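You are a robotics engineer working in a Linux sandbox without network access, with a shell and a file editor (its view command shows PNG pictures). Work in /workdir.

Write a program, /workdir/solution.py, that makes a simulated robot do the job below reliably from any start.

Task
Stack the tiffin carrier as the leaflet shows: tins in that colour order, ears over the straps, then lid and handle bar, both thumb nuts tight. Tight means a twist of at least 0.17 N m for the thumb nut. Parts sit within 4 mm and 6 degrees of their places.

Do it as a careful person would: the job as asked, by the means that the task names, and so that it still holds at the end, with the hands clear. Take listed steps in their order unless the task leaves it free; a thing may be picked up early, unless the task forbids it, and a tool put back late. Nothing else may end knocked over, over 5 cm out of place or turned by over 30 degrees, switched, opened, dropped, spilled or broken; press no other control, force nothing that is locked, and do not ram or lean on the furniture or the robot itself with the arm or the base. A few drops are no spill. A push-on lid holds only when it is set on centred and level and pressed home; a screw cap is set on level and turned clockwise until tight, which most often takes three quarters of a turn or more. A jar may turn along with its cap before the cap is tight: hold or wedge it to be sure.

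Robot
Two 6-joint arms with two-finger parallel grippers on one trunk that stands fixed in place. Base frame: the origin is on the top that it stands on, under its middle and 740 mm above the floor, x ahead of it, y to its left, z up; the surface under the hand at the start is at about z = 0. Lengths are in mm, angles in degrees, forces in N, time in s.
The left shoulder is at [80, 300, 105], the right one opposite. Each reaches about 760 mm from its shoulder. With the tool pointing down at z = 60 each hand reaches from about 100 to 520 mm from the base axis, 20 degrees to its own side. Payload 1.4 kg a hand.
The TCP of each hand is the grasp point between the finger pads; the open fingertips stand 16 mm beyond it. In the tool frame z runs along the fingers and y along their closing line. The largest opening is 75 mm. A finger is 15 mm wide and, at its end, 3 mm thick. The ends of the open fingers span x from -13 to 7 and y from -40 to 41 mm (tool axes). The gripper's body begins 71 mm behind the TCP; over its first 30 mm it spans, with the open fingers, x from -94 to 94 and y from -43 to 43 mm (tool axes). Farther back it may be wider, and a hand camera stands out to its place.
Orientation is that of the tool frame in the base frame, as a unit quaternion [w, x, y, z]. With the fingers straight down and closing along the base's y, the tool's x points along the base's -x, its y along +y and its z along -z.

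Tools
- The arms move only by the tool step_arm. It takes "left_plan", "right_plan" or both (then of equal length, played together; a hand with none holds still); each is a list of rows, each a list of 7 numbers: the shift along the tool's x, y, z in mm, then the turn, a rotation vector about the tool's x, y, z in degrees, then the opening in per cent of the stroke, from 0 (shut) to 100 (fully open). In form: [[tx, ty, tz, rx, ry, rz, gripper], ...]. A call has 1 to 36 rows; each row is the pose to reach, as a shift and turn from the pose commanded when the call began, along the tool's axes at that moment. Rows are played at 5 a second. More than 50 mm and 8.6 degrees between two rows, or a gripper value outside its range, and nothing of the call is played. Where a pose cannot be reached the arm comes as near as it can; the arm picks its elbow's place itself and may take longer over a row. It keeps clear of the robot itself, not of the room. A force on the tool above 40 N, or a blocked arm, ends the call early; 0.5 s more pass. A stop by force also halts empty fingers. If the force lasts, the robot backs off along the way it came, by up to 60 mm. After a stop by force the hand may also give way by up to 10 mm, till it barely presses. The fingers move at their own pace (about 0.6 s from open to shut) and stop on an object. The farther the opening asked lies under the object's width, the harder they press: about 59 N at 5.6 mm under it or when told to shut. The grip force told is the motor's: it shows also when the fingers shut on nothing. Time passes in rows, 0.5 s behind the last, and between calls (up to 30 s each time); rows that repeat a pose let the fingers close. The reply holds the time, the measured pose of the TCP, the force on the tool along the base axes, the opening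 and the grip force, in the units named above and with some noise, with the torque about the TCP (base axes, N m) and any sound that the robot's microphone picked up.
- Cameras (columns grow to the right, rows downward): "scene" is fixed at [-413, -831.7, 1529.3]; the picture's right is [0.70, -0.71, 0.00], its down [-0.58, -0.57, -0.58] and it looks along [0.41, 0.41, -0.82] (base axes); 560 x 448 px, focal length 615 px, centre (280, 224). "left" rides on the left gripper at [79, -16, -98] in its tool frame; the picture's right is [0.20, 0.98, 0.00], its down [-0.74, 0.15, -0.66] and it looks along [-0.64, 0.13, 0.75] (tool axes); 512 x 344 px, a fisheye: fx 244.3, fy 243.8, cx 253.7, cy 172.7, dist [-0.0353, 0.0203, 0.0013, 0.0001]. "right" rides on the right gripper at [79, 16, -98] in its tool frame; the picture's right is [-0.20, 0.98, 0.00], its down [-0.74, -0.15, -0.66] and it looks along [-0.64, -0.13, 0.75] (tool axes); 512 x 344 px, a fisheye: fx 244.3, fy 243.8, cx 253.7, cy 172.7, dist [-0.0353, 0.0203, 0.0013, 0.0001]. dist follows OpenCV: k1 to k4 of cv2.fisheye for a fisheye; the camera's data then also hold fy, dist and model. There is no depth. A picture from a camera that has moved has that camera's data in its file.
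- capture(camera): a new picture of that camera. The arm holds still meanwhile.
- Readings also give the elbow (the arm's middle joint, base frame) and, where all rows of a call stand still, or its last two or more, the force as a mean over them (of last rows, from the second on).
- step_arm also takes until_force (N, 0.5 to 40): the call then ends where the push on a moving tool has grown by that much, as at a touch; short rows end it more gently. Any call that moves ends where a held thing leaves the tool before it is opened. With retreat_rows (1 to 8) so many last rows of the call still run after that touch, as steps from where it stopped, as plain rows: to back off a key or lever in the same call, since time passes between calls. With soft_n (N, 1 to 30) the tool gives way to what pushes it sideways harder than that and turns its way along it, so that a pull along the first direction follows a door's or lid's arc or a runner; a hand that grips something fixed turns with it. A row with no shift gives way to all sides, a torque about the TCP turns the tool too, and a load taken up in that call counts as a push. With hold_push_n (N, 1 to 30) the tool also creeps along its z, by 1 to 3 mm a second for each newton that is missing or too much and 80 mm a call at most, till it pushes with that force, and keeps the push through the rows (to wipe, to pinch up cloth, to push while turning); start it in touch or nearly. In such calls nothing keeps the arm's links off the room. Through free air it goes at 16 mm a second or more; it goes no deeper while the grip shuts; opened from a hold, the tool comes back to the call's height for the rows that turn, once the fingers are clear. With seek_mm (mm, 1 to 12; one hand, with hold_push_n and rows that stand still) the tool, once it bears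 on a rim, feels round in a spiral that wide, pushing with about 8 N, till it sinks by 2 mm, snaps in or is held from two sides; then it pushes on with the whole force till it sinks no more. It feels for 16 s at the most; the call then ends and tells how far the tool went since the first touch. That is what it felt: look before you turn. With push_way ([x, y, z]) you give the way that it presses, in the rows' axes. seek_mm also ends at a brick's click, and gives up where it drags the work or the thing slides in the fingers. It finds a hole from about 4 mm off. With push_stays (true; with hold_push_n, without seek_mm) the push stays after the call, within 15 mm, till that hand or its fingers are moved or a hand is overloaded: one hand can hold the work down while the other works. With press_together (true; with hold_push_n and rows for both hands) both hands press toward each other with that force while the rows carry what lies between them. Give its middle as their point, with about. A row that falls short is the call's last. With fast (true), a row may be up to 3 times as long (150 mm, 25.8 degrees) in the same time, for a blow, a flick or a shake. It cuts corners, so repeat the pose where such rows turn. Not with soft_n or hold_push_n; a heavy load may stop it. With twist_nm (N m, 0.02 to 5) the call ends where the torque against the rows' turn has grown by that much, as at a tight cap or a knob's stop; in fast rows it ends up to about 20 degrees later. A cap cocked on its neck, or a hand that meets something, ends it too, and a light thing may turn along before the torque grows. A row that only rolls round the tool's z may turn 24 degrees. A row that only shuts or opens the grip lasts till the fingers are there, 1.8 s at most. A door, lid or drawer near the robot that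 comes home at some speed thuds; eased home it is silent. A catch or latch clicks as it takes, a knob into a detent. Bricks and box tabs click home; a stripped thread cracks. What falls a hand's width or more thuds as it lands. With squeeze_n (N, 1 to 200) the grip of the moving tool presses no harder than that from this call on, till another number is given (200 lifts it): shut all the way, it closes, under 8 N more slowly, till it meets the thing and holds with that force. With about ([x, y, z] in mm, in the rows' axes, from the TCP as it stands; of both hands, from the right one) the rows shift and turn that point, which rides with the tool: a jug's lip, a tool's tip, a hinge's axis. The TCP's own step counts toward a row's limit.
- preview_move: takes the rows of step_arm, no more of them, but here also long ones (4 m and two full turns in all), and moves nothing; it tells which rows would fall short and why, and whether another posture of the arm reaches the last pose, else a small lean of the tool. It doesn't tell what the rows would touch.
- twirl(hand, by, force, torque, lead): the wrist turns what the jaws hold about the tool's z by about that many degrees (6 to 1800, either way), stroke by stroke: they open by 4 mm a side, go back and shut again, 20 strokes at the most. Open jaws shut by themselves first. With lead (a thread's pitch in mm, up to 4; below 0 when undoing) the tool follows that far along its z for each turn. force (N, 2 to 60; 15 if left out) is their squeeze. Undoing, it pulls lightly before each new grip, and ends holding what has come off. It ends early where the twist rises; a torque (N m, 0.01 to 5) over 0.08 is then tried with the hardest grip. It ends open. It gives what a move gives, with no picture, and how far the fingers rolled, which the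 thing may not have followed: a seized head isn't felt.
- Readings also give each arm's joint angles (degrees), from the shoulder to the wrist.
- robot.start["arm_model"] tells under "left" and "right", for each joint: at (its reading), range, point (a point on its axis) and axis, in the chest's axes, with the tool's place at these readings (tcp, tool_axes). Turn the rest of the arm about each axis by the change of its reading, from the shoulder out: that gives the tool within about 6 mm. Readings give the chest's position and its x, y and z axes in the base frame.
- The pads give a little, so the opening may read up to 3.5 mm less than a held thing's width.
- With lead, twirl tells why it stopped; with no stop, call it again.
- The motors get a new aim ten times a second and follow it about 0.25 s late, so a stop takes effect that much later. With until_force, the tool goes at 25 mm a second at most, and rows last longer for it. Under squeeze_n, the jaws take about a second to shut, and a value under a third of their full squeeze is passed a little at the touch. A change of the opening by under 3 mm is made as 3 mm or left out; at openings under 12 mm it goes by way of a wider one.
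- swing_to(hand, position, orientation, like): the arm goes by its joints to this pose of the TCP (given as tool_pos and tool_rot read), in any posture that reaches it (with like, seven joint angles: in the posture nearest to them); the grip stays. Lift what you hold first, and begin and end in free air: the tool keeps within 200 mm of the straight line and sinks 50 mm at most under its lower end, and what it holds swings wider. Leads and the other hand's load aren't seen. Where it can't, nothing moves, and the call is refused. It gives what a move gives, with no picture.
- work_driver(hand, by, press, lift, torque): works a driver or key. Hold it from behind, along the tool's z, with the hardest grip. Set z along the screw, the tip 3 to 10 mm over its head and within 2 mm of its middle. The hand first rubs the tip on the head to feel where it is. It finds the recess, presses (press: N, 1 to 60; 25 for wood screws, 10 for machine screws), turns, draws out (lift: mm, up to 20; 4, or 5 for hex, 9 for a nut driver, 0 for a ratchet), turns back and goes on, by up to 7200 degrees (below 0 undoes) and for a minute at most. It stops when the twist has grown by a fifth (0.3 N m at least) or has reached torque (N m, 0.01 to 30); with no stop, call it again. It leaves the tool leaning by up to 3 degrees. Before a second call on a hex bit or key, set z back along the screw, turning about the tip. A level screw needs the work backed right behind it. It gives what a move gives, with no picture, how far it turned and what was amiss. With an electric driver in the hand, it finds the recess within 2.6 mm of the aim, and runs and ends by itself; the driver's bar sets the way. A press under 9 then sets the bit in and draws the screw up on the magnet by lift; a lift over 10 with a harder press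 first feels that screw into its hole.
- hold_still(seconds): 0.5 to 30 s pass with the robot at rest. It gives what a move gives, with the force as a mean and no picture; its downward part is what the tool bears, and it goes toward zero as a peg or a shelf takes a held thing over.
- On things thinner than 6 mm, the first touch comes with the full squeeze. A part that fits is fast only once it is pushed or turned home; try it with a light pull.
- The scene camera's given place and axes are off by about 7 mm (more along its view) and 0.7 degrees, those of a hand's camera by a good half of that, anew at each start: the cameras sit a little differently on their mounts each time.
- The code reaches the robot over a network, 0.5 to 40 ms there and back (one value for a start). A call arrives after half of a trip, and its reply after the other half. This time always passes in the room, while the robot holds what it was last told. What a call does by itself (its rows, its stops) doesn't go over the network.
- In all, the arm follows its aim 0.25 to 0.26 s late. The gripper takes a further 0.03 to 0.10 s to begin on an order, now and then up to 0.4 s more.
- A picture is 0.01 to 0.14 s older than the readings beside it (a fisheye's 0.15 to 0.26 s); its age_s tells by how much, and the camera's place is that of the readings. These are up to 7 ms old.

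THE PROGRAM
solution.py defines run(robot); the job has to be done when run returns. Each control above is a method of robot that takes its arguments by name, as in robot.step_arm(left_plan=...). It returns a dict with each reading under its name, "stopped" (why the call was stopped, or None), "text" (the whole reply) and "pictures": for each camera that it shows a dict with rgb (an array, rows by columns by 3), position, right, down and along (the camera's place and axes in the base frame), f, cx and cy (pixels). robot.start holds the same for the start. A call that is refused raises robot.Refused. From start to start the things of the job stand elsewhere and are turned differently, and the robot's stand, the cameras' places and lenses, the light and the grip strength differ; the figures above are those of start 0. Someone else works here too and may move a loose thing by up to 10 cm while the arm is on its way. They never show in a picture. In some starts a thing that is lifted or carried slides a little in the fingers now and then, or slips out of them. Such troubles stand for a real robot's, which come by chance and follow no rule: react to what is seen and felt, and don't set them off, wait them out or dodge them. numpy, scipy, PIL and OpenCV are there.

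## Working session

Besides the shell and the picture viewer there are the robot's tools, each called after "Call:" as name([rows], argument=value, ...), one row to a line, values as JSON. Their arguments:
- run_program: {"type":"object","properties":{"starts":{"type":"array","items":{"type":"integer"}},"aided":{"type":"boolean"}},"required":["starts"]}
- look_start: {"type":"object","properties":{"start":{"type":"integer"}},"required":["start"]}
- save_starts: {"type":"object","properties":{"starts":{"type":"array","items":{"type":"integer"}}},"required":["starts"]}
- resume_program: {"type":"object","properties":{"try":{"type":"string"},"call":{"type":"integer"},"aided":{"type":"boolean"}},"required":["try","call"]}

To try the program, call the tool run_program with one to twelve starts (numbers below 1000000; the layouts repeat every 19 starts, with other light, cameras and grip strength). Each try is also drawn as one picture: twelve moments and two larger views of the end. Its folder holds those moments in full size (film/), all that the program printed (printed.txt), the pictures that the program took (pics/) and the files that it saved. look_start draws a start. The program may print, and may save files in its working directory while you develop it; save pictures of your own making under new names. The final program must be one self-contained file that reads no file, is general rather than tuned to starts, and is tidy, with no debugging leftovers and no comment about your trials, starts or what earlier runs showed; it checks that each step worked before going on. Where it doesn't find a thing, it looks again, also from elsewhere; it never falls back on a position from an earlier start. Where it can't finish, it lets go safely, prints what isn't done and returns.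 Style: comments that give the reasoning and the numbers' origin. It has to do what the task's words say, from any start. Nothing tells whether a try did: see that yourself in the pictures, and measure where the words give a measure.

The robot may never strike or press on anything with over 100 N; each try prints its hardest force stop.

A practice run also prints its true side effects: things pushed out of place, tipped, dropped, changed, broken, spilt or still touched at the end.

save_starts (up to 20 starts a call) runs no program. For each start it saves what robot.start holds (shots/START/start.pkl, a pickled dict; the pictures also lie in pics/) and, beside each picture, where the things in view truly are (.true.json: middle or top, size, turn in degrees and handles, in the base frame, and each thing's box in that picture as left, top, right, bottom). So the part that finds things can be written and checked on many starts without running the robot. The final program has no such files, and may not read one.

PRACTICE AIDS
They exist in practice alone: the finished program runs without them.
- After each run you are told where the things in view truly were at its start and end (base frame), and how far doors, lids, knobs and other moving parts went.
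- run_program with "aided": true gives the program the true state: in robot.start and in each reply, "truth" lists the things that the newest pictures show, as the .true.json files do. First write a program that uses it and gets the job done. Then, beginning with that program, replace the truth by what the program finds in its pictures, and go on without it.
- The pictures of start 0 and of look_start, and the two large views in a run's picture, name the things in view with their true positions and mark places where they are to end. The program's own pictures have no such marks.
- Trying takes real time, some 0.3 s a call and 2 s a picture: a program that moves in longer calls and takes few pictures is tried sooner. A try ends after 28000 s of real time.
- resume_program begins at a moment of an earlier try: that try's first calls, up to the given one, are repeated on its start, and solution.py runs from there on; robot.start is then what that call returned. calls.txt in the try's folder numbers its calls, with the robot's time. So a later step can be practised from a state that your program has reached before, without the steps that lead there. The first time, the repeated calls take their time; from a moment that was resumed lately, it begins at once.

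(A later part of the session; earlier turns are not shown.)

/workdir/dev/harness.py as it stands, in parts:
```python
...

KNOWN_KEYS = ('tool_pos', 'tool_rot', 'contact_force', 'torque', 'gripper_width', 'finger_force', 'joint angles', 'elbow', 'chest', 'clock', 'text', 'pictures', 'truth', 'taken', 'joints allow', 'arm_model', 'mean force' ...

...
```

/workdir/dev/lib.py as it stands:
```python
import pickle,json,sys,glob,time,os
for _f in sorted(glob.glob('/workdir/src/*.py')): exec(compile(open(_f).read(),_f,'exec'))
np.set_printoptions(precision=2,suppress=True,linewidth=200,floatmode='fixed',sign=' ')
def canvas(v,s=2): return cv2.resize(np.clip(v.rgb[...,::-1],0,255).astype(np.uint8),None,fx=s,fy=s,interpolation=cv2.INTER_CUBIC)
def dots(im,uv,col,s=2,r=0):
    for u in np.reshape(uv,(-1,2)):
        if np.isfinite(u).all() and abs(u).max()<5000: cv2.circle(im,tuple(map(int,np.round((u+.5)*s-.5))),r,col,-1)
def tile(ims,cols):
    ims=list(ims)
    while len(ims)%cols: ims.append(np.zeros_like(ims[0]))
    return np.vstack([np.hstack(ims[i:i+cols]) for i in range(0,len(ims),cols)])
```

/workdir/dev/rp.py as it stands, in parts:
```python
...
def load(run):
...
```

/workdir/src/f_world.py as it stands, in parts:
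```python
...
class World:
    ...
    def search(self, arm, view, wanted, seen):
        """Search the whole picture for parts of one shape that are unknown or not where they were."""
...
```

```bash
cd /workdir && grep TRUTH runs/024_start5/dev.txt | head -22 | sed -E "s/.*179.0\], (-?[0-9.]+).*\], (-?[0-9.]+), 0\)\]/\1:\2/" | tr '\n' ' '; echo; cat > dev/lg.sh <<'E'
#!/bin/sh
# usage: lg.sh run from-pattern ; short log with nut heights on one line
grep -v " look \|TRUTH\| best \|settle\|NOTE.*stopped" /workdir/runs/$1/dev.txt | sed -n "/${2:-.}/,/right stand/p" | sed 's/; the commanded pose is now the measured one//; s/stopped in //' | awk '/nut height/{printf "%s ", $5; h=1; next} h{print ""; h=0} {print substr($0,1,170)}'
E
chmod +x dev/lg.sh; dev/lg.sh 024_start0 "CHECKPOINT 7"
```

```text
-83.0:115.0 -83.0:0.0 -83.0:-120.0 -83.0:126.0 -83.0:5.0 -83.0:-113.0 -83.0:135.0 -83.0:15.0 -83.0:-100.0 -83.0:138.0 -83.0:19.0 -83.0:-90.0 -83.0:151.0 -83.0:35.0 -83.0:-86.0 -83.0:156.0 -83.0:45.0 -83.0:-74.0 -83.0:171.0 -83.0:103.0 -83.0:96.0 -83.0:95.0 
303 367s CHECKPOINT 7
328 400s closed thumb nut 23.0 59.0 [ 0.17 -0.75  2.95 -0.21 -0.33  0.20]
331 402s in hand [-0.69 -0.07 -0.38  0.02 -0.75 -0.00] [0.84 1.07 0.81 1.12 1.24 0.49] sag [ 0.01  0.03 -0.08  0.08 -0.01  0.01]
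343 414s aim [8.6, 3.9, 3.6, 1.7, 0.7] h 5.8
346 416s aim [1.7, 0.5] h 6.0
347 417s dipped [0.00 0.00] [-0.53 -1.64 -5.73] [-1.5, 1.8, 1.0]
349 418s   seen [ 0.89 -0.88 -5.53]
354 421s   down [ 0.90 -1.00 -1.08  1.32  0.83  0.22] [2.1, 1.8, 3.3]
361 428s   sits thumb nut True [ 1.08 -2.14 -1.18  0.21 -0.60  0.36] rise -1.1
361 428s stroke 25 127.5
4.96 4.74 4.48 4.10 3.91 3.58 3.37 3.03 2.95 2.58 2.22 2.08 1.78 1.54 1.26 0.97 0.68 0.41 0.34 
478 666s SETBACK the right arm stopped (row 10 (right hand): the held thing left the tool) ['screw_on', 'run_down', 'swing', 'follow', 'lead']
483 672s stroke 25 135.0
0.20 
492 686s SETBACK the right arm stopped (row 11 (right hand): the held thing left the tool) ['screw_on', 'run_down', 'swing', 'follow', 'lead']
497 692s stroke 25 135.0
-0.31 -0.45 
512 720s SETBACK the right arm stopped (row 13 (right hand): the held thing left the tool) ['screw_on', 'run_down', 'swing', 'follow', 'lead']
517 727s stroke 22 127.5
-0.25 -0.61 
532 754s SETBACK the right arm stopped (row 14 (right hand): the held thing left the tool) ['screw_on', 'run_down', 'swing', 'follow', 'lead']
537 760s stroke 22 127.5
-0.41 -0.88 -1.60 -1.81 -2.14 -1.81 
575 834s CHECKPOINT 8
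597 866s closed thumb nut 23.7 59.3 [-3.66  0.04 -4.04  0.11 -0.03 -0.08]
605 874s SETBACK the thumb nut didn't come along ['screw_on', 'bring', 'take']
625 907s closed thumb nut 23.7 59.0 [-0.12 -0.59 -0.21  0.05 -0.13 -0.00]
633 916s SETBACK the thumb nut didn't come along ['screw_on', 'bring', 'take']
657 955s closed thumb nut 22.1 59.1 [ 0.85 -0.71  0.31  0.07 -0.06 -0.07]
660 957s in hand [ 0.12 -0.44 -0.40 -1.81  0.60  0.00] [0.56 1.59 0.98 0.65 1.08 5.40] sag [ 0.01 -0.01 -0.00  0.02  0.00 -0.02]
667 970s set down [224.92  28.28   8.72] -0.030897150045753108
677 986s closed thumb nut 23.4 59.2 [ 1.27 -0.27 -0.35  0.06  0.19 -0.03]
680 989s in hand [-0.30  0.17  0.26  0.25 -1.46  0.03] [1.35 0.41 0.78 1.05 0.69 3.04] sag [ 0.03  0.02 -0.07 -0.00 -0.01 -0.02]
689 1000s aim [5.0, 0.9] h 6.0
692 1002s aim [1.3, 0.8] h 5.9
693 1003s dipped [0.00 0.00] [ 0.56 -1.81 -6.45] [-2.5, -1.0, -2.4]
695 1004s   seen [ 0.69 -1.24 -7.07]
698 1006s   down [ 0.64  1.05 -4.07  0.25 -0.33 -0.04] [2.1, -0.2, 0.5]
699 1008s NOTE step_arm {'heard': 'thud'}
705 1014s   sits thumb nut False [ 0.66  0.64 -4.43 -0.01 -0.31 -0.06] rise -4.4
708 1019s   sits thumb nut False [ 0.66  0.65 -4.43 -0.01 -0.31 -0.07] rise -4.4
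711 1023s   sits thumb nut False [ 0.65  0.63 -4.45 -0.01 -0.32 -0.08] rise -4.4
711 1023s SETBACK the thumb nut doesn't sit right ['screw_on', 'lower']
716 1029s   sits thumb nut False [ 0.00  0.00 -0.00  0.00  0.00  0.00] rise -0.0
719 1034s   sits thumb nut False [ 0.00  0.00 -0.00  0.00  0.00  0.00] rise -0.0
722 1039s   sits thumb nut False [ 0.00  0.00 -0.00  0.00  0.00  0.00] rise -0.0
725 1043s SETBACK it isn't clear how the thumb nut lies ['screw_on', 'bring', 'examine']
730 1056s   sits thumb nut True [   1.00    1.71 -164.83   -2.77  -11.89  131.66] rise -163.8
730 1056s SETBACK the hand has no room to turn the thumb nut ['screw_on', 'run_down', 'plan_strokes']
732 1060s SETBACK the hand has no room to turn the thumb nut ['screw_on', 'run_down', 'plan_strokes']
734 1063s SETBACK the hand has no room to turn the thumb nut ['screw_on', 'run_down', 'plan_strokes']
737 1070s CHECKPOINT 9
737 1070s right stand [-5.74  0.84 -0.06 -0.22 -1.60 -0.13] off [-0.20  0.82  0.05  0.85  0.98  0.61] bend [0.00 0.04 0.09 0.51 1.09 0.50] cam [ 79.23  16.41 -94.85] +- [
```

```bash
cd /workdir && grep " look " runs/024_start0/dev.txt | awk '($1>=333&&$1<=375)||($1>=490&&$1<=700)' | cut -c1-190 | sed 's/look //; s/ lea5:[0-9./-]*//' | awk 'NR%2==0 || ($1>595&&$1<635)'; cat dev/ovs.py
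```

```text
336 408s r 0.2 lid3:0.83/22/2 bar6:0.91/45/1 nut7:0.79/41/1 fra4:0.81/19/3 | 
345 415s r 0.2 lid3:0.89/25/2 bar6:0.98/45/1 nut7:0.84/40/0 fra4:0.74/21/1 | 
352 420s r 0.1 lid3:0.88/30/2 bar6:0.93/44/2 | nut7:0.59/40/-1
358 426s r 0.1 bar6:0.92/34/2 nut7:0.86/66/1 | 
364 432s r 0.2 lid3:0.86/40/2 tin2:0.74/32/0 tin1:0.75/18/3 nut7:0.97/66/2 bar6:0.80/63/6 fra4:0.89/37/2 | 
374 450s r 0.1 lid3:0.88/30/1 bar6:0.88/24/2 nut7:0.92/58/1 | 
500 695s r 0.6 lid3:0.80/39/31 bar6:0.83/57/7M nut7:0.91/66/1M | tin2:0.32/23/-1 fra4:0.23/47/-1
510 714s r 0.3 lid3:1.00/24/6 bar6:0.74/25/34 nut7:0.97/48/7 | 
524 734s r 0.2 lid3:1.00/28/1 bar6:0.80/23/2 nut7:0.98/50/0 | 
540 763s r 0.6 nut7:0.87/63/1 | lid3:0.08/37/-1 tin2:0.28/37/-1 bar6:0.18/58/-1 fra4:0.25/45/-1
550 782s r 0.3 nut7:0.93/53/9 | lid3:0.13/28/-1 bar6:0.35/24/-1
562 807s r 0.2 nut7:0.95/50/3 | lid3:0.10/27/-1 bar6:0.46/22/-1
574 832s r 0.3 nut7:0.90/49/2 | lid3:0.18/26/-1 bar6:0.50/22/-1
582 846s l 0.1 nut8:0.93/66/2 | 
600 868s r 0.2  | nut8:0.70/44/-1
602 869s r 0.3  | nut8:0.65/44/-1
611 886s l 0.1 nut8:0.95/66/0 | 
614 890s l 0.1 nut8:0.96/64/3 | 
618 900s r 0.1 nut8:0.94/72/6 | 
628 910s r 0.1  | nut8:0.70/45/-1
630 911s r 0.2  | nut8:0.64/45/-1
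642 932s l 0.6  | nut8:0.17/64/-1
648 942s l 0.6 nut8:0.77/69/4 | lid3:0.09/21/-1 tin1:0.40/55/-1 tin0:0.26/60/-1 fra4:0.15/64/-1
660 957s l 0.2 nut8:0.83/27/1 | 
669 971s l 0.2 tin1:1.00/34/4 nut8:0.95/66/1 | tin0:0.57/44/-1 fra4:0.35/21/-1
680 989s r 0.4 nut8:0.88/40/1 nut7:0.87/52/5 | tin1:0.20/44/-1 tin0:0.29/43/-1 fra4:0.41/67/-1
685 996s r 0.5 nut8:0.82/41/0 nut7:0.84/23/0 | lid3:0.15/25/-1 bar6:0.16/54/-1
691 1001s r 0.6 nut8:0.82/42/0 nut7:1.00/21/0 | lid3:0.10/27/-1 bar6:0.16/59/-1
698 1006s r 0.3 nut7:0.95/20/1 nut8:0.82/42/0 | lid3:0.20/28/-1 bar6:0.16/43/-1
import sys,cv2,numpy as np,glob
# usage: ovs.py out cols run:call run:call ...
out,cols=sys.argv[1],int(sys.argv[2]); ims=[]
for a in sys.argv[3:]:
    r,cs=a.split(':')
    for c in cs.split(','):
        im=cv2.imread(glob.glob(f'/workdir/runs/{r}/ov/{int(c):04d}.jpg')[0]); cv2.putText(im,f'{r}:{c}',(5,20),0,.7,(0,255,255),2); ims.append(im)
while len(ims)%cols: ims.append(np.zeros_like(ims[0]))
cv2.imwrite(out,np.vstack([np.hstack(ims[i:i+cols]) for i in range(0,len(ims),cols)]))
```

```bash
cd /workdir && cat > dev/ovc.py <<'E'
import sys,cv2,numpy as np,glob
# usage: ovc.py out cols run:call,call ... ; crops round the fingertips
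out,cols=sys.argv[1],int(sys.argv[2]); ims=[]
for a in sys.argv[3:]:
    r,cs=a.split(':')
    for c in cs.split(','):
        im=cv2.imread(glob.glob(f'/workdir/runs/{r}/ov/{int(c):04d}.jpg')[0])[290:490,400:640]; im=cv2.resize(im,None,fx=1.6,fy=1.6); cv2.putText(im,f'{r}:{c}',(5,20),0,.6,(0,255,255),1); ims.append(im)
while len(ims)%cols: ims.append(np.zeros_like(ims[0]))
cv2.imwrite(out,np.vstack([np.hstack(ims[i:i+cols]) for i in range(0,len(ims),cols)]))
E
rm -f /tmp/a.jpg; python3 dev/ovc.py /tmp/a.jpg 4 024_start0:600,628,352,680; dev/lg.sh 024_start1 "CHECKPOINT 5" | grep -v " aim \|  seen"
```

```text
282 307s CHECKPOINT 5
288 316s closed lid 20.5 57.4 [-0.47 -1.21 -0.21  0.08  0.19  0.16]
291 319s in hand [-0.63 -0.96 -0.23 -0.14 -0.55 -0.01] [ 0.35  0.37  0.53  0.26  0.24 20.00] sag [ 0.01 -0.02 -0.02 -0.03 -0.01  0.01]
299 327s SETBACK the lid is no longer in the hand ['put_lid', 'lower', 'watch']
309 343s set down [184.94  14.83   9.22] -0.0
321 354s closed lid 20.8 56.4 [-0.14 -0.24  0.63  0.01 -0.05  0.14]
324 357s in hand [ 0.35  0.15  0.01 -0.31 -0.75 -0.00] [0.34 0.37 0.53 0.26 0.25 3.04] sag [ 0.03 -0.02 -0.07  0.00 -0.02 -0.01]
330 365s   near [-1.77 -1.48  4.58  0.02  0.87  0.12] [2.4, 0.9, 0.6]
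336 370s   down [-0.01 -0.87 -0.92 -0.22 -0.37 -0.32] [1.3, 0.7, 3.3]
344 377s   sits lid True [ 0.34 -1.22 -1.00 -0.11  0.13 -0.32] rise -0.9
344 377s CHECKPOINT 6
354 390s closed handle bar 13.9 57.1 [ 0.81  0.03 -1.11 -0.04  0.14  0.23]
357 393s in hand [-0.16  0.56  0.18  0.02  0.36 -0.29] [0.73 0.43 0.52 0.82 0.25 0.29] sag [ 0.01 -0.01 -0.08 -0.01  0.01  0.01]
362 400s SETBACK the handle bar is no longer in the hand ['put_bar', 'bring', 'watch']
372 415s set down [184.94  14.83   9.22] 0.0
380 423s closed handle bar 14.3 56.5 [ 1.23 -0.43 -0.04 -0.08 -0.00  0.14]
383 426s in hand [ 0.38 -0.10  0.64  0.36  0.30  0.09] [0.74 0.43 0.88 1.43 0.98 0.36] sag [ 0.02 -0.06 -0.06 -0.06 -0.01 -0.01]
402 444s dipped [0.00 0.00] [ 0.25  0.66 -4.85  0.24  0.64 -6.45] [-1.9, -0.4, -2.0]
407 447s   down [ 1.19  0.61  1.92  0.87 -0.89 -0.26] [0.6, 0.0, 3.7]
414 454s   sits handle bar True [ 0.99  0.08  0.93 -0.24 -0.40 -0.82] rise 1.4
414 454s CHECKPOINT 7
430 480s SETBACK the left hand can't take the thumb nut where it lies ['screw_on', 'bring', 'take']
459 519s closed thumb nut 23.9 57.5 [ 3.83 -0.73  1.65 -0.00  0.54  0.14]
462 522s in hand [-0.47 -1.45 -1.00 -1.26  1.17  0.04] [1.57 0.64 0.81 1.18 0.78 0.47] sag [ 0.02  0.06 -0.08  0.08 -0.01 -0.01]
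476 536s dipped [0.00 0.00] [ 0.91 -2.08 -6.03] [0.6, 1.5, 1.4]
481 539s   down [ 0.18 -0.03 -0.60 -0.47 -0.37  1.29] [2.1, 0.2, 2.9]
488 546s   sits thumb nut True [ 0.88  0.03 -0.89 -0.57 -0.13  1.24] rise -0.8
488 546s stroke 34 135.0
4.94 4.45 4.17 3.85 3.58 3.35 3.09 2.68 2.46 2.30 1.92 1.62 1.28 1.19 0.83 0.43 0.32 
595 772s SETBACK the right arm stopped (row 18 (right hand): the held thing left the tool) ['screw_on', 'run_down', 'swing', 'follow', 'lead']
600 779s stroke 31 135.0
0.06 0.05 0.12 
620 817s CHECKPOINT 8
637 848s closed thumb nut 22.0 56.3 [-0.30  0.87  0.40 -0.34  0.14 -0.16]
640 851s in hand [-0.46  2.66  0.01 -0.87 -3.91 -0.02] [1.69 0.50 0.59 1.07 1.07 0.26] sag [-0.00 -0.04 -0.01  0.02  0.01  0.00]
649 865s set down [184.94  14.83   9.22] 9.711178895975607
662 884s closed thumb nut 23.2 56.7 [-1.30  0.14  0.43 -0.07 -0.15 -0.04]
665 887s in hand [-0.61 -0.20  0.16 -1.50 -1.00 -0.01] [0.72 1.14 0.80 0.81 1.01 3.03] sag [ 0.01  0.01 -0.06  0.00  0.00 -0.01]
685 904s dipped [0.00 0.00] [-0.14 -0.28 -5.16] [-1.3, -1.2, -0.5]
690 908s   down [-0.46 -0.13 -0.06 -0.05  0.08  0.41] [0.2, 1.6, 4.3]
697 915s   sits thumb nut True [-0.73  0.36 -0.57 -0.32 -0.63  0.54] rise -0.5
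697 915s stroke 22 120.0
4.58 4.32 4.12 3.82 3.71 3.33 3.11 2.88 2.71 2.37 2.19 1.90 1.68 1.41 1.15 0.97 0.68 0.48 0.16 0.05 0.13 
825 1172s CHECKPOINT 9
831 1186s left press F [0.4, 0.1, 10.1] T [-0.09, 0.07, -0.08] Tz -0.078 w 13.9 0.1 q [ -56   13   19 -106   -4   -4] 
831 1186s [-0.00 -0.00 -9.00] [ 0.07  3.84 -8.07]
851 1206s friction [0.05 0.06 0.06 0.06 0.06 0.06 0.06 0.06 0.06 0.06 0.06 0.06 0.06 0.07 0.06]
864 1216s tight [0.00 0.00 0.16 0.13 0.11 0.26 0.25 0.26 0.29 0.25 0.45]
870 1226s CHECKPOINT 10
877 1241s left press F [-1.1, 0.9, 9.4] T [-0.13, 0.01, -0.05] Tz -0.036 w 13.3 0.0 q [ -45   23   23 -130  -32   61] 
877 1241s [-0.00 -0.00 -9.00] [ 0.52  2.23 -6.20]
897 1262s friction [0.05 0.05 0.05 0.06 0.05 0.05 0.05 0.04 0.03 0.03 0.02 0.02 0.01 0.01 0.01]
907 1270s tight [0.00 0.00 0.19 0.32 0.22 0.30]
913 1280s CHECKPOINT 11
916 1288s CHECKPOINT 12
916 1288s right stand [-6.18  0.33  0.27  0.03 -1.24  0.21] off [ 0.28  0.39 -0.15 -0.99 -0.71  2.94] bend [0.00 0.05 0.12 0.28 1.19 0.54] cam [ 84.00  15.96 -97.31] +- [
```

View /tmp/a.jpg

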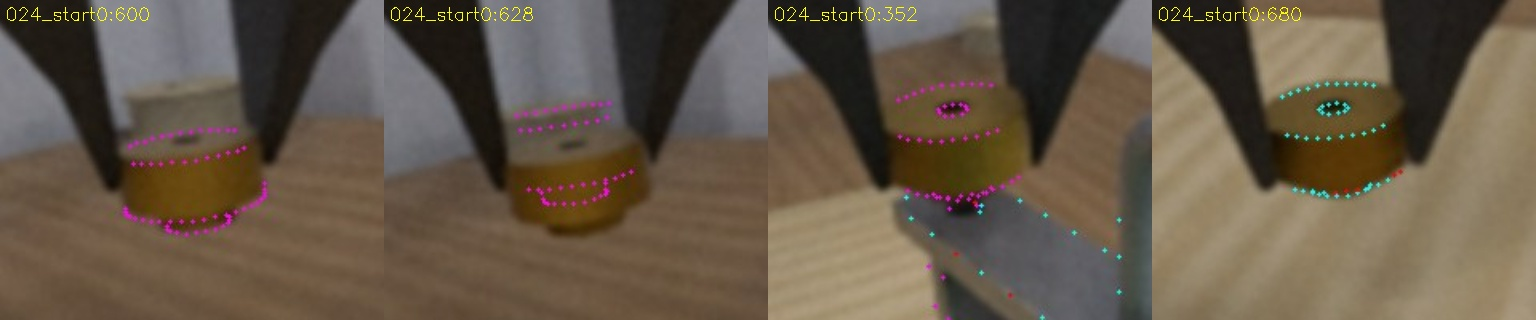

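```bash
cd /workdir && grep " look " runs/024_start1/dev.txt | awk '($1>=288&&$1<=300)||($1>=324&&$1<=336)||($1>=356&&$1<=364)||($1>=415&&$1<=460)' | cut -c1-170 | sed 's/look //; s/ lea5:[0-9./-]*//'; rm -f /tmp/a.jpg; python3 dev/ovs.py /tmp/a.jpg 2 024_start1:299,362; dev/lg.sh 024_start14 "CHECKPOINT 7" | grep -v " aim \|  seen\|stroke\|in hand"
```

```text
291 319s r 0.3 lid3:0.77/63/1 tin1:0.82/80/10 tin2:0.74/33/11 fra4:0.73/76/19 | 
294 323s r 0.2 lid3:0.82/63/0 tin1:0.98/46/4 fra4:0.60/37/1 bar6:1.00/43/1 | 
297 326s r 0.3 fra4:0.88/45/3 bar6:0.97/31/1 | lid3:0.57/58/-1
299 327s r 0.2 fra4:0.88/45/1 bar6:1.00/31/1 | lid3:0.56/59/-1
324 357s r 0.3 lid3:0.80/63/0 bar6:0.86/27/1 | 
327 362s r 0.2 lid3:0.71/61/1 tin1:0.98/59/3 fra4:0.70/41/8 bar6:0.97/75/0 | 
330 365s r 0.2 lid3:0.77/63/1 tin1:0.88/22/5 bar6:0.95/75/0 | fra4:0.50/56/-1
336 370s r 0.2 lid3:0.77/62/0 tin1:0.95/36/4 fra4:0.59/56/8 bar6:0.92/75/1 | 
357 393s r 0.5 bar6:0.96/54/0 nut7:0.77/67/5 | nut8:0.50/73/-1
360 399s r 0.2 lid3:0.84/43/1 | bar6:0.51/55/-1
362 400s r 0.2 lid3:0.87/43/0 | bar6:0.41/54/-1
418 461s l 0.6 nut7:0.95/66/0 | nut7:0.33/69/-1 nut8:0.17/69/-1
421 465s l 0.5  | nut7:0.72/87/-1
424 469s l 0.3 nut7:0.73/86/6 nut8:0.86/73/0 | 
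427 474s l 0.3 lid3:0.93/26/6 tin0:0.63/25/2 nut7:0.93/65/5 nut8:0.73/65/2 | tin2:0.54/46/-1
430 480s l 0.5 nut8:0.85/64/5 nut7:0.87/36/0 | nut7:0.17/73/-1
435 487s l 0.7 nut8:0.84/65/3 | nut7:0.17/54/-1
438 492s l 0.4 nut7:0.97/66/0 | nut7:0.48/80/-1
441 496s l 0.3 nut8:0.88/64/1 nut7:0.82/65/1 | 
445 507s r 0.2 nut7:0.88/66/0 nut8:0.83/73/1 | 
330 382s CHECKPOINT 7
343 403s closed thumb nut 22.1 59.9 [ 0.44  0.64  0.86 -0.28  0.07 -0.08]
353 418s set down [251.40 164.86   8.86] 23.360293306832588
363 434s closed thumb nut 22.3 60.0 [-0.41 -0.23  0.51  0.02 -0.02  0.13]
381 450s dipped [0.00 0.00] [ 1.67 -0.30 -5.61] [-5.1, -1.4, -2.4]
386 453s   down [-0.41 -0.21 -0.10  0.10 -0.09  0.51] [2.6, 1.8, 2.8]
393 460s   sits thumb nut True [-0.00  0.67 -0.53  0.54  0.05  0.50] rise -0.5
5.29 5.04 4.68 4.63 4.42 4.03 3.66 3.38 3.16 2.83 2.61 2.18 2.03 1.80 1.51 1.31 1.07 0.84 0.67 0.58 
519 704s CHECKPOINT 8
534 729s closed thumb nut 22.3 60.3 [ 0.01  0.44  0.41  0.18 -0.10 -0.13]
544 741s set down [251.40 164.86   8.86] 0.1077822485713611
550 753s SETBACK the thumb nut isn't where it was ['screw_on', 'bring', 'take']
576 797s closed thumb nut 22.1 59.9 [ 0.43  1.14 -0.22 -0.18  0.15 -0.01]
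593 814s dipped [0.00 0.00] [ 1.04 -0.28 -5.04] [-4.2, -2.5, -2.5]
598 817s   down [ 0.24 -0.82  0.69  0.40 -0.20 -0.59] [3.1, 2.0, 4.9]
605 824s   sits thumb nut True [-0.18 -0.09  0.28  0.15 -0.01 -0.39] rise 0.3
5.08 4.87 4.52 4.39 3.97 3.65 3.43 3.29 2.90 2.62 2.20 1.96 1.60 1.36 1.01 0.74 0.45 
710 1046s SETBACK the right arm stopped (row 11 (right hand): the held thing left the tool) ['screw_on', 'run_down', 'swing', 'follow', 'lead']
0.25 
724 1066s SETBACK the right arm stopped (row 12 (right hand): the held thing left the tool) ['screw_on', 'run_down', 'swing', 'follow', 'lead']
0.19 0.31 
746 1103s SETBACK the right arm stopped (row 13 (right hand): the held thing left the tool) ['screw_on', 'run_down', 'swing', 'follow', 'lead']
0.19 
760 1122s SETBACK the right arm stopped (row 7 (right hand): the held thing left the tool) ['screw_on', 'run_down', 'swing', 'follow', 'lead']
0.10 0.02 
780 1156s SETBACK the right arm stopped (row 7 (right hand): the held thing left the tool) ['screw_on', 'run_down', 'swing', 'follow', 'lead']
0.09 0.16 0.16 
805 1199s CHECKPOINT 9
811 1213s left press F [-0.9, 0.9, 9.0] T [-0.07, -0.1, 0.0] Tz 0.001 w 13.3 0.0 q [ -62    7   38 -116   25  -44] 
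811 1213s [-0.00 -0.00 -9.00] [ 2.32  2.11 -4.37]
831 1234s friction [0.05 0.05 0.05 0.06 0.06 0.07 0.07 0.06 0.06 0.04 0.04 0.05 0.04 0.03 0.04]
853 1251s tight [0.00 0.00 0.20 0.18 0.15 0.22 0.38 0.23 0.21 0.24 0.30 0.60]
859 1261s CHECKPOINT 10
867 1276s SETBACK the left arm stopped (row 6 (left hand): the arm was blocked (hand on something outside)) ['tighten', 'steady', 'press', 'follow', 'lead']
868 1278s NOTE hold_still {'stops so far': 1}
869 1279s NOTE hold_still {'stops so far': 1}
870 1280s NOTE step_arm {'stops so far': 1}
871 1281s NOTE swing_to {'stops so far': 1}
872 1283s NOTE step_arm {'stops so far': 1}
873 1286s NOTE step_arm {'stops so far': 1}
874 1290s NOTE step_arm {'stops so far': 1}
875 1292s NOTE hold_still {'stops so far': 1}
877 1294s NOTE step_arm {'stops so far': 1}
878 1294s NOTE step_arm {'stops so far': 1}
879 1297s SETBACK the left arm stopped (row 6 (left hand): the arm was blocked (hand on something outside)) ['tighten', 'steady', 'press', 'follow', 'lead']
880 1298s NOTE hold_still {'stops so far': 2}
881 1300s NOTE hold_still {'stops so far': 2}
882 1301s NOTE step_arm {'stops so far': 2}
883 1302s NOTE swing_to {'stops so far': 2}
884 1303s NOTE step_arm {'stops so far': 2}
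885 1307s NOTE step_arm {'stops so far': 2}
886 1312s NOTE step_arm {'stops so far': 2}
887 1312s NOTE hold_still {'stops so far': 2}
889 1315s NOTE step_arm {'stops so far': 2}
890 1315s NOTE step_arm {'stops so far': 2}
891 1317s NOTE step_arm {'stops so far': 2}
891 1317s left press F [0.5, -0.2, 10.0] T [-0.01, -0.13, 0.0] Tz 0.077 w 13.8 0.0 q [-47   0  30 -88  -2   9] 
891 1317s [-0.00 -0.00 -9.00] [ 0.17  2.56 -5.14]
892 1322s NOTE step_arm {'stops so far': 2}
893 1323s NOTE hold_still {'stops so far': 2}
895 1325s NOTE step_arm {'stops so far': 2}
896 1326s NOTE step_arm {'stops so far': 2}
897 1327s NOTE step_arm {'stops so far': 2}
898 1327s NOTE step_arm {'stops so far': 2}
899 1328s NOTE step_arm {'stops so far': 2}
900 1329s NOTE step_arm {'stops so far': 2}
901 1330s NOTE step_arm {'stops so far': 2}
902 1330s NOTE step_arm {'stops so far': 2}
903 1331s NOTE step_arm {'stops so far': 2}
904 1332s NOTE step_arm {'stops so far': 2}
905 1333s NOTE step_arm {'stops so far': 2}
906 1334s NOTE step_arm {'stops so far': 2}
907 1334s NOTE step_arm {'stops so far': 2}
908 1335s NOTE step_arm {'stops so far': 2}
909 1336s NOTE step_arm {'stops so far': 2}
910 1336s NOTE step_arm {'stops so far': 2}
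911 1338s NOTE step_arm {'stops so far': 2}
911 1338s friction [0.04 0.04 0.05 0.05 0.05 0.06 0.05 0.06 0.05 0.05 0.04 0.04 0.04 0.04 0.04]
912 1339s NOTE hold_still {'stops so far': 2}
914 1340s NOTE step_arm {'stops so far': 2}
915 1341s NOTE step_arm {'stops so far': 2}
916 1342s NOTE step_arm {'stops so far': 2}
917 1343s NOTE step_arm {'stops so far': 2}
918 1344s NOTE step_arm {'stops so far': 2}
919 1345s NOTE step_arm {'stops so far': 2}
920 1346s NOTE step_arm {'stops so far': 2}
921 1346s NOTE step_arm {'stops so far': 2}
922 1347s NOTE step_arm {'stops so far': 2}
922 1347s tight [0.00 0.00 0.08 0.02 0.18 0.28 0.29 0.38]
923 1348s NOTE hold_still {'stops so far': 2}
925 1349s NOTE step_arm {'stops so far': 2}
926 1351s NOTE step_arm {'stops so far': 2}
927 1355s NOTE step_arm {'stops so far': 2}
928 1357s NOTE step_arm {'stops so far': 2}
928 1357s CHECKPOINT 11
929 1359s NOTE hold_still {'stops so far': 2}
930 1360s NOTE hold_still {'stops so far': 2}
931 1364s NOTE step_arm {'stops so far': 2}
931 1364s CHECKPOINT 12
931 1364s right stand [ 1.17  2.75 -1.63 -0.12  0.04 -0.39] off [-0.56 -0.68 -0.89  1.00  0.20  3.45] bend [0.00 0.04 0.15 0.22 0.77 0.50] cam [ 78.34  16.67 -95.61] +- [
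```

View /tmp/a.jpg

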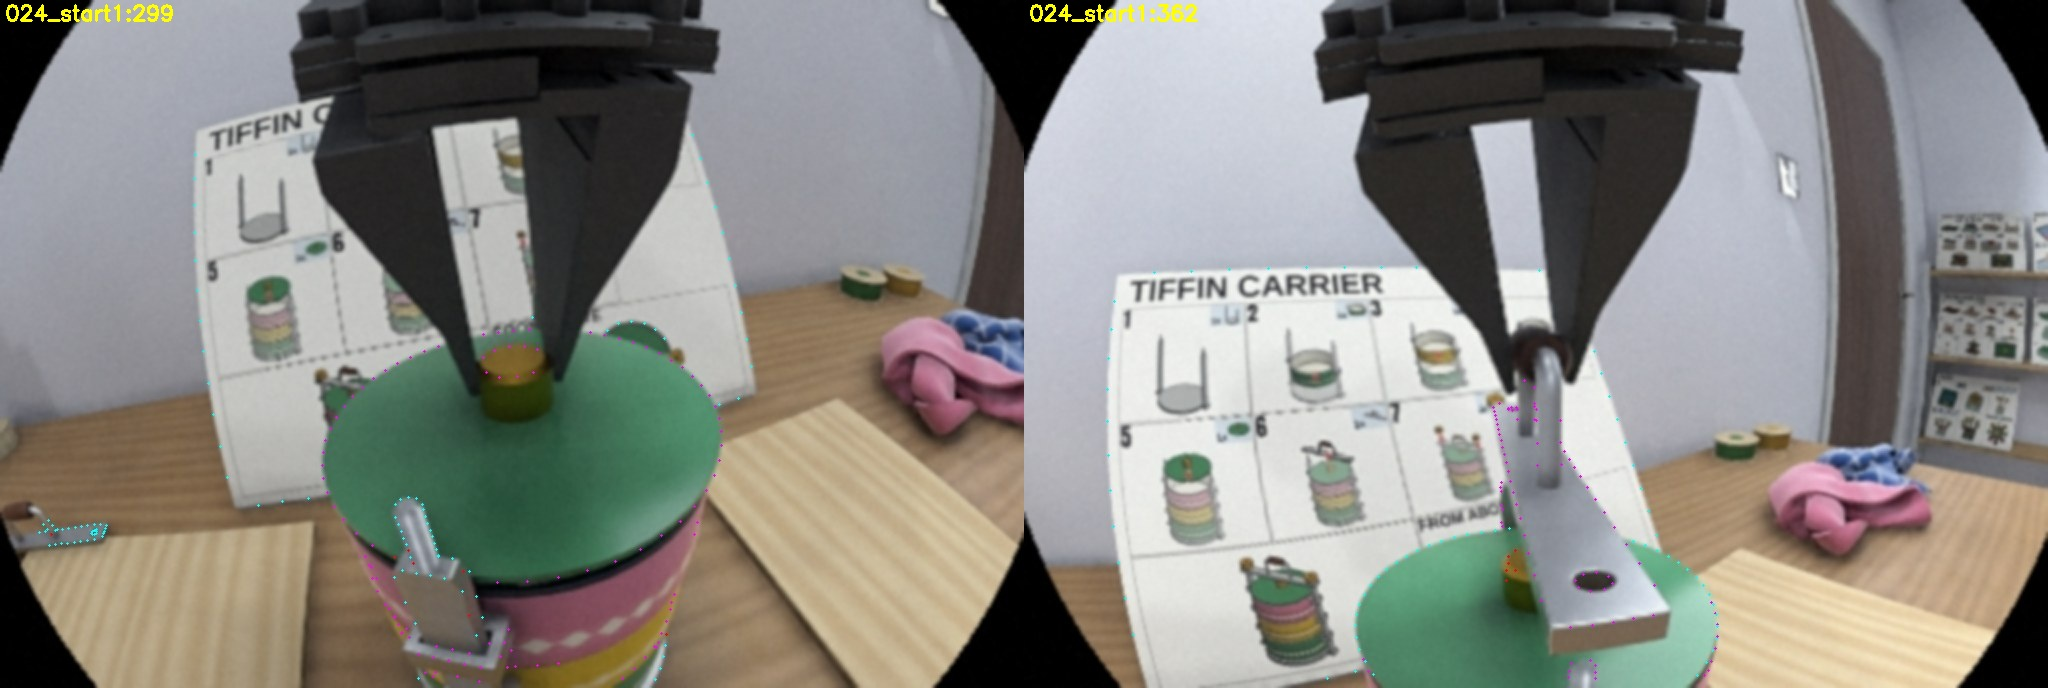

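```bash
cd /workdir && sed -i "s/'mean force')/'mean force', 'stops so far')/" dev/harness.py && sed -i 's/NOTE.\*stopped/NOTE.*stop/' dev/lg.sh && cat dev/rp.py && cat > /tmp/c.py <<'E'
exec(open('/workdir/dev/lib.py').read()); exec(open('/workdir/dev/rp.py').read())
import re
for run,ns in (('024_start14',(811,867,879,891)),('024_start1',(831,877))):
    C=load(run)
    for n in ns:
        name,kw,r=C[n]; print(run,n,np.array(kw['left_plan'])[-1],np.linalg.norm(kw['left_plan'][-1][:3]).round(),r['left_contact_force'],bool(r['stopped']))
for run in ('024_start0','024_start1','024_start5','024_start14'):
    out=[];on=False
    for l in open(f'/workdir/runs/{run}/dev.txt'):
        if ' closed ' in l: name=l.split()[3]
        if 'in hand' in l: on=True; out.append('\n  '+name)
        if '  down' in l or 'set down' in l: on=False
        if on and ' look ' in l:
            a,b=l.split('|'); m=re.search(r'fra4:([0-9.]+)/(\d+)',l)
            out.append(('+' if 'fra4' in a else '-')+(m.group(1)[2:3] if m else ''))
    print(run,' '.join(out))
E
python3 /tmp/c.py
```

```text
# replay helpers: exec after lib.py
exec(open('/workdir/dev/harness.py').read())
def load(run):
    out=[]
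    with open(glob.glob(f'/workdir/runs/{run}/calls.pkl')[0],'rb') as f:
        while True:
            try: n,k,r=pickle.load(f)
            except Exception: break
            for p in r.get('pictures',{}).values(): p['rgb']=cv2.imdecode(p['rgb'],1)
            out.append((n,k,r))
    return out
class Replayer:
    class Refused(Exception): pass
    def __init__(s,calls): s.calls,s.start,s.i=calls,calls[0][2],0
    def hold_still(s,**k): return s.calls[s.i-1][2]
    def capture(s,**k): return s.calls[s.i][2]
def truth_of(r,shape):
    out=[]
    for t in r.get('truth') or []:
        if t['name']==TRUE_NAMES[shape]: out.append((upright([*t['centre'][:2],t['foot_top_z'][0]],t['yaw']),t))
    return out
def relook(run,upto=10**9,out=None,overlay=False,each=None):
    calls=load(run); rb=Replayer(calls); W=World(rb)
    DEV.update(out=out or f'/tmp/rp/{run}',log=None,overlay=overlay); os.makedirs(DEV['out'],exist_ok=True)
    for i,(n,k,r) in enumerate(calls[:upto+1]):
        rb.i=DEV['n']=i
        if 'left_tool_pos' in r:
            for a in W.arms: a.note(r)
        if n=='capture':
            a=next(a for a in W.arms if a.hand==k['camera']); seen=W.look(a)
            if each: each(W,a,seen,i,r)
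    return W,calls
024_start14 811 [ 59.04 -59.22  -8.56  12.27   9.78   4.79  18.67] 84.0 [-0.9, 0.9, 9.0] False
024_start14 867 [ 99.86  31.82 -22.83  -5.92  18.92   0.23  18.67] 107.0 [-0.8, -0.1, -0.9] True
024_start14 879 [ 90.66  21.15 -17.48  -3.42  17.69   2.52  18.67] 95.0 [-1.5, 0.3, -0.2] True
024_start14 891 [83.17 18.74 -5.06 -4.33 16.40  0.61 18.67] 85.0 [0.5, -0.2, 10.0] False
024_start1 831 [105.23  -3.82 -15.03   0.72  18.79  -1.42  18.67] 106.0 [0.4, 0.1, 10.1] False
024_start1 877 [ 41.75  76.76 -12.68 -13.45   6.03  -6.09  18.67] 88.0 [-1.1, 0.9, 9.4] False
024_start0 
  tin +7 +8 +8 +8 +8 +9 +8 +7 +8 +9 +9 
  tin +8 +8 +7 +8 +7 +8 +8 +7 +7 +7 +8 
  tin +7 +7 +6 +6 +7 +6 +7 +7 +7 +7 +7 +8 +8 
  lid +7 +7 +7 
  handle +8 - - - +6 +6 
  thumb +8 +8 - +7 - - - 
  thumb -4 
  thumb - - -3 - - -
024_start1 
  tin +6 +6 -5 +5 +6 +6 +6 +6 +7 +7 +6 +6 +6 +7 
  tin +7 +8 +5 +5 -4 -5 +8 +8 - +7 +6 +7 
  tin +6 +6 +6 +7 +7 +7 +8 +6 +7 +7 +8 
  lid +6 +8 +8 - 
  lid +7 -5 +5 
  handle - - - 
  handle - - - - - +7 
  thumb +7 +7 +8 +9 - - 
  thumb +6 +6 
  thumb +8 +6 +6 +6 +6 +6
024_start5 
  tin +7 +6 +8 +8 +7 +8 +7 +7 +8 +8 
  tin +6 +6 +7 +7 +8 +8 +8 +8 +8 +8 
  tin +6 +6 +7 +6 +6 +6 +6 +7 +7 +8 +7 
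  lid +7 +6 +6 
  handle - - - - - +6 
  thumb +0 +9 - - -
024_start14 
  tin -4 +7 +7 +8 +8 +8 +8 +8 +8 +9 +9 
  tin +6 +6 +8 +8 +7 +7 +7 +8 +8 +8 +8 
  tin +8 +8 +8 +8 +7 +8 +7 +8 +8 +8 +6 +6 +6 
  lid +6 +6 +5 
  handle +9 
  handle - - - - - - 
  thumb -5 
  thumb +7 +7 - +6 - - 
  thumb +7 
  thumb +8 +6 +8 +7 +7 +7
```

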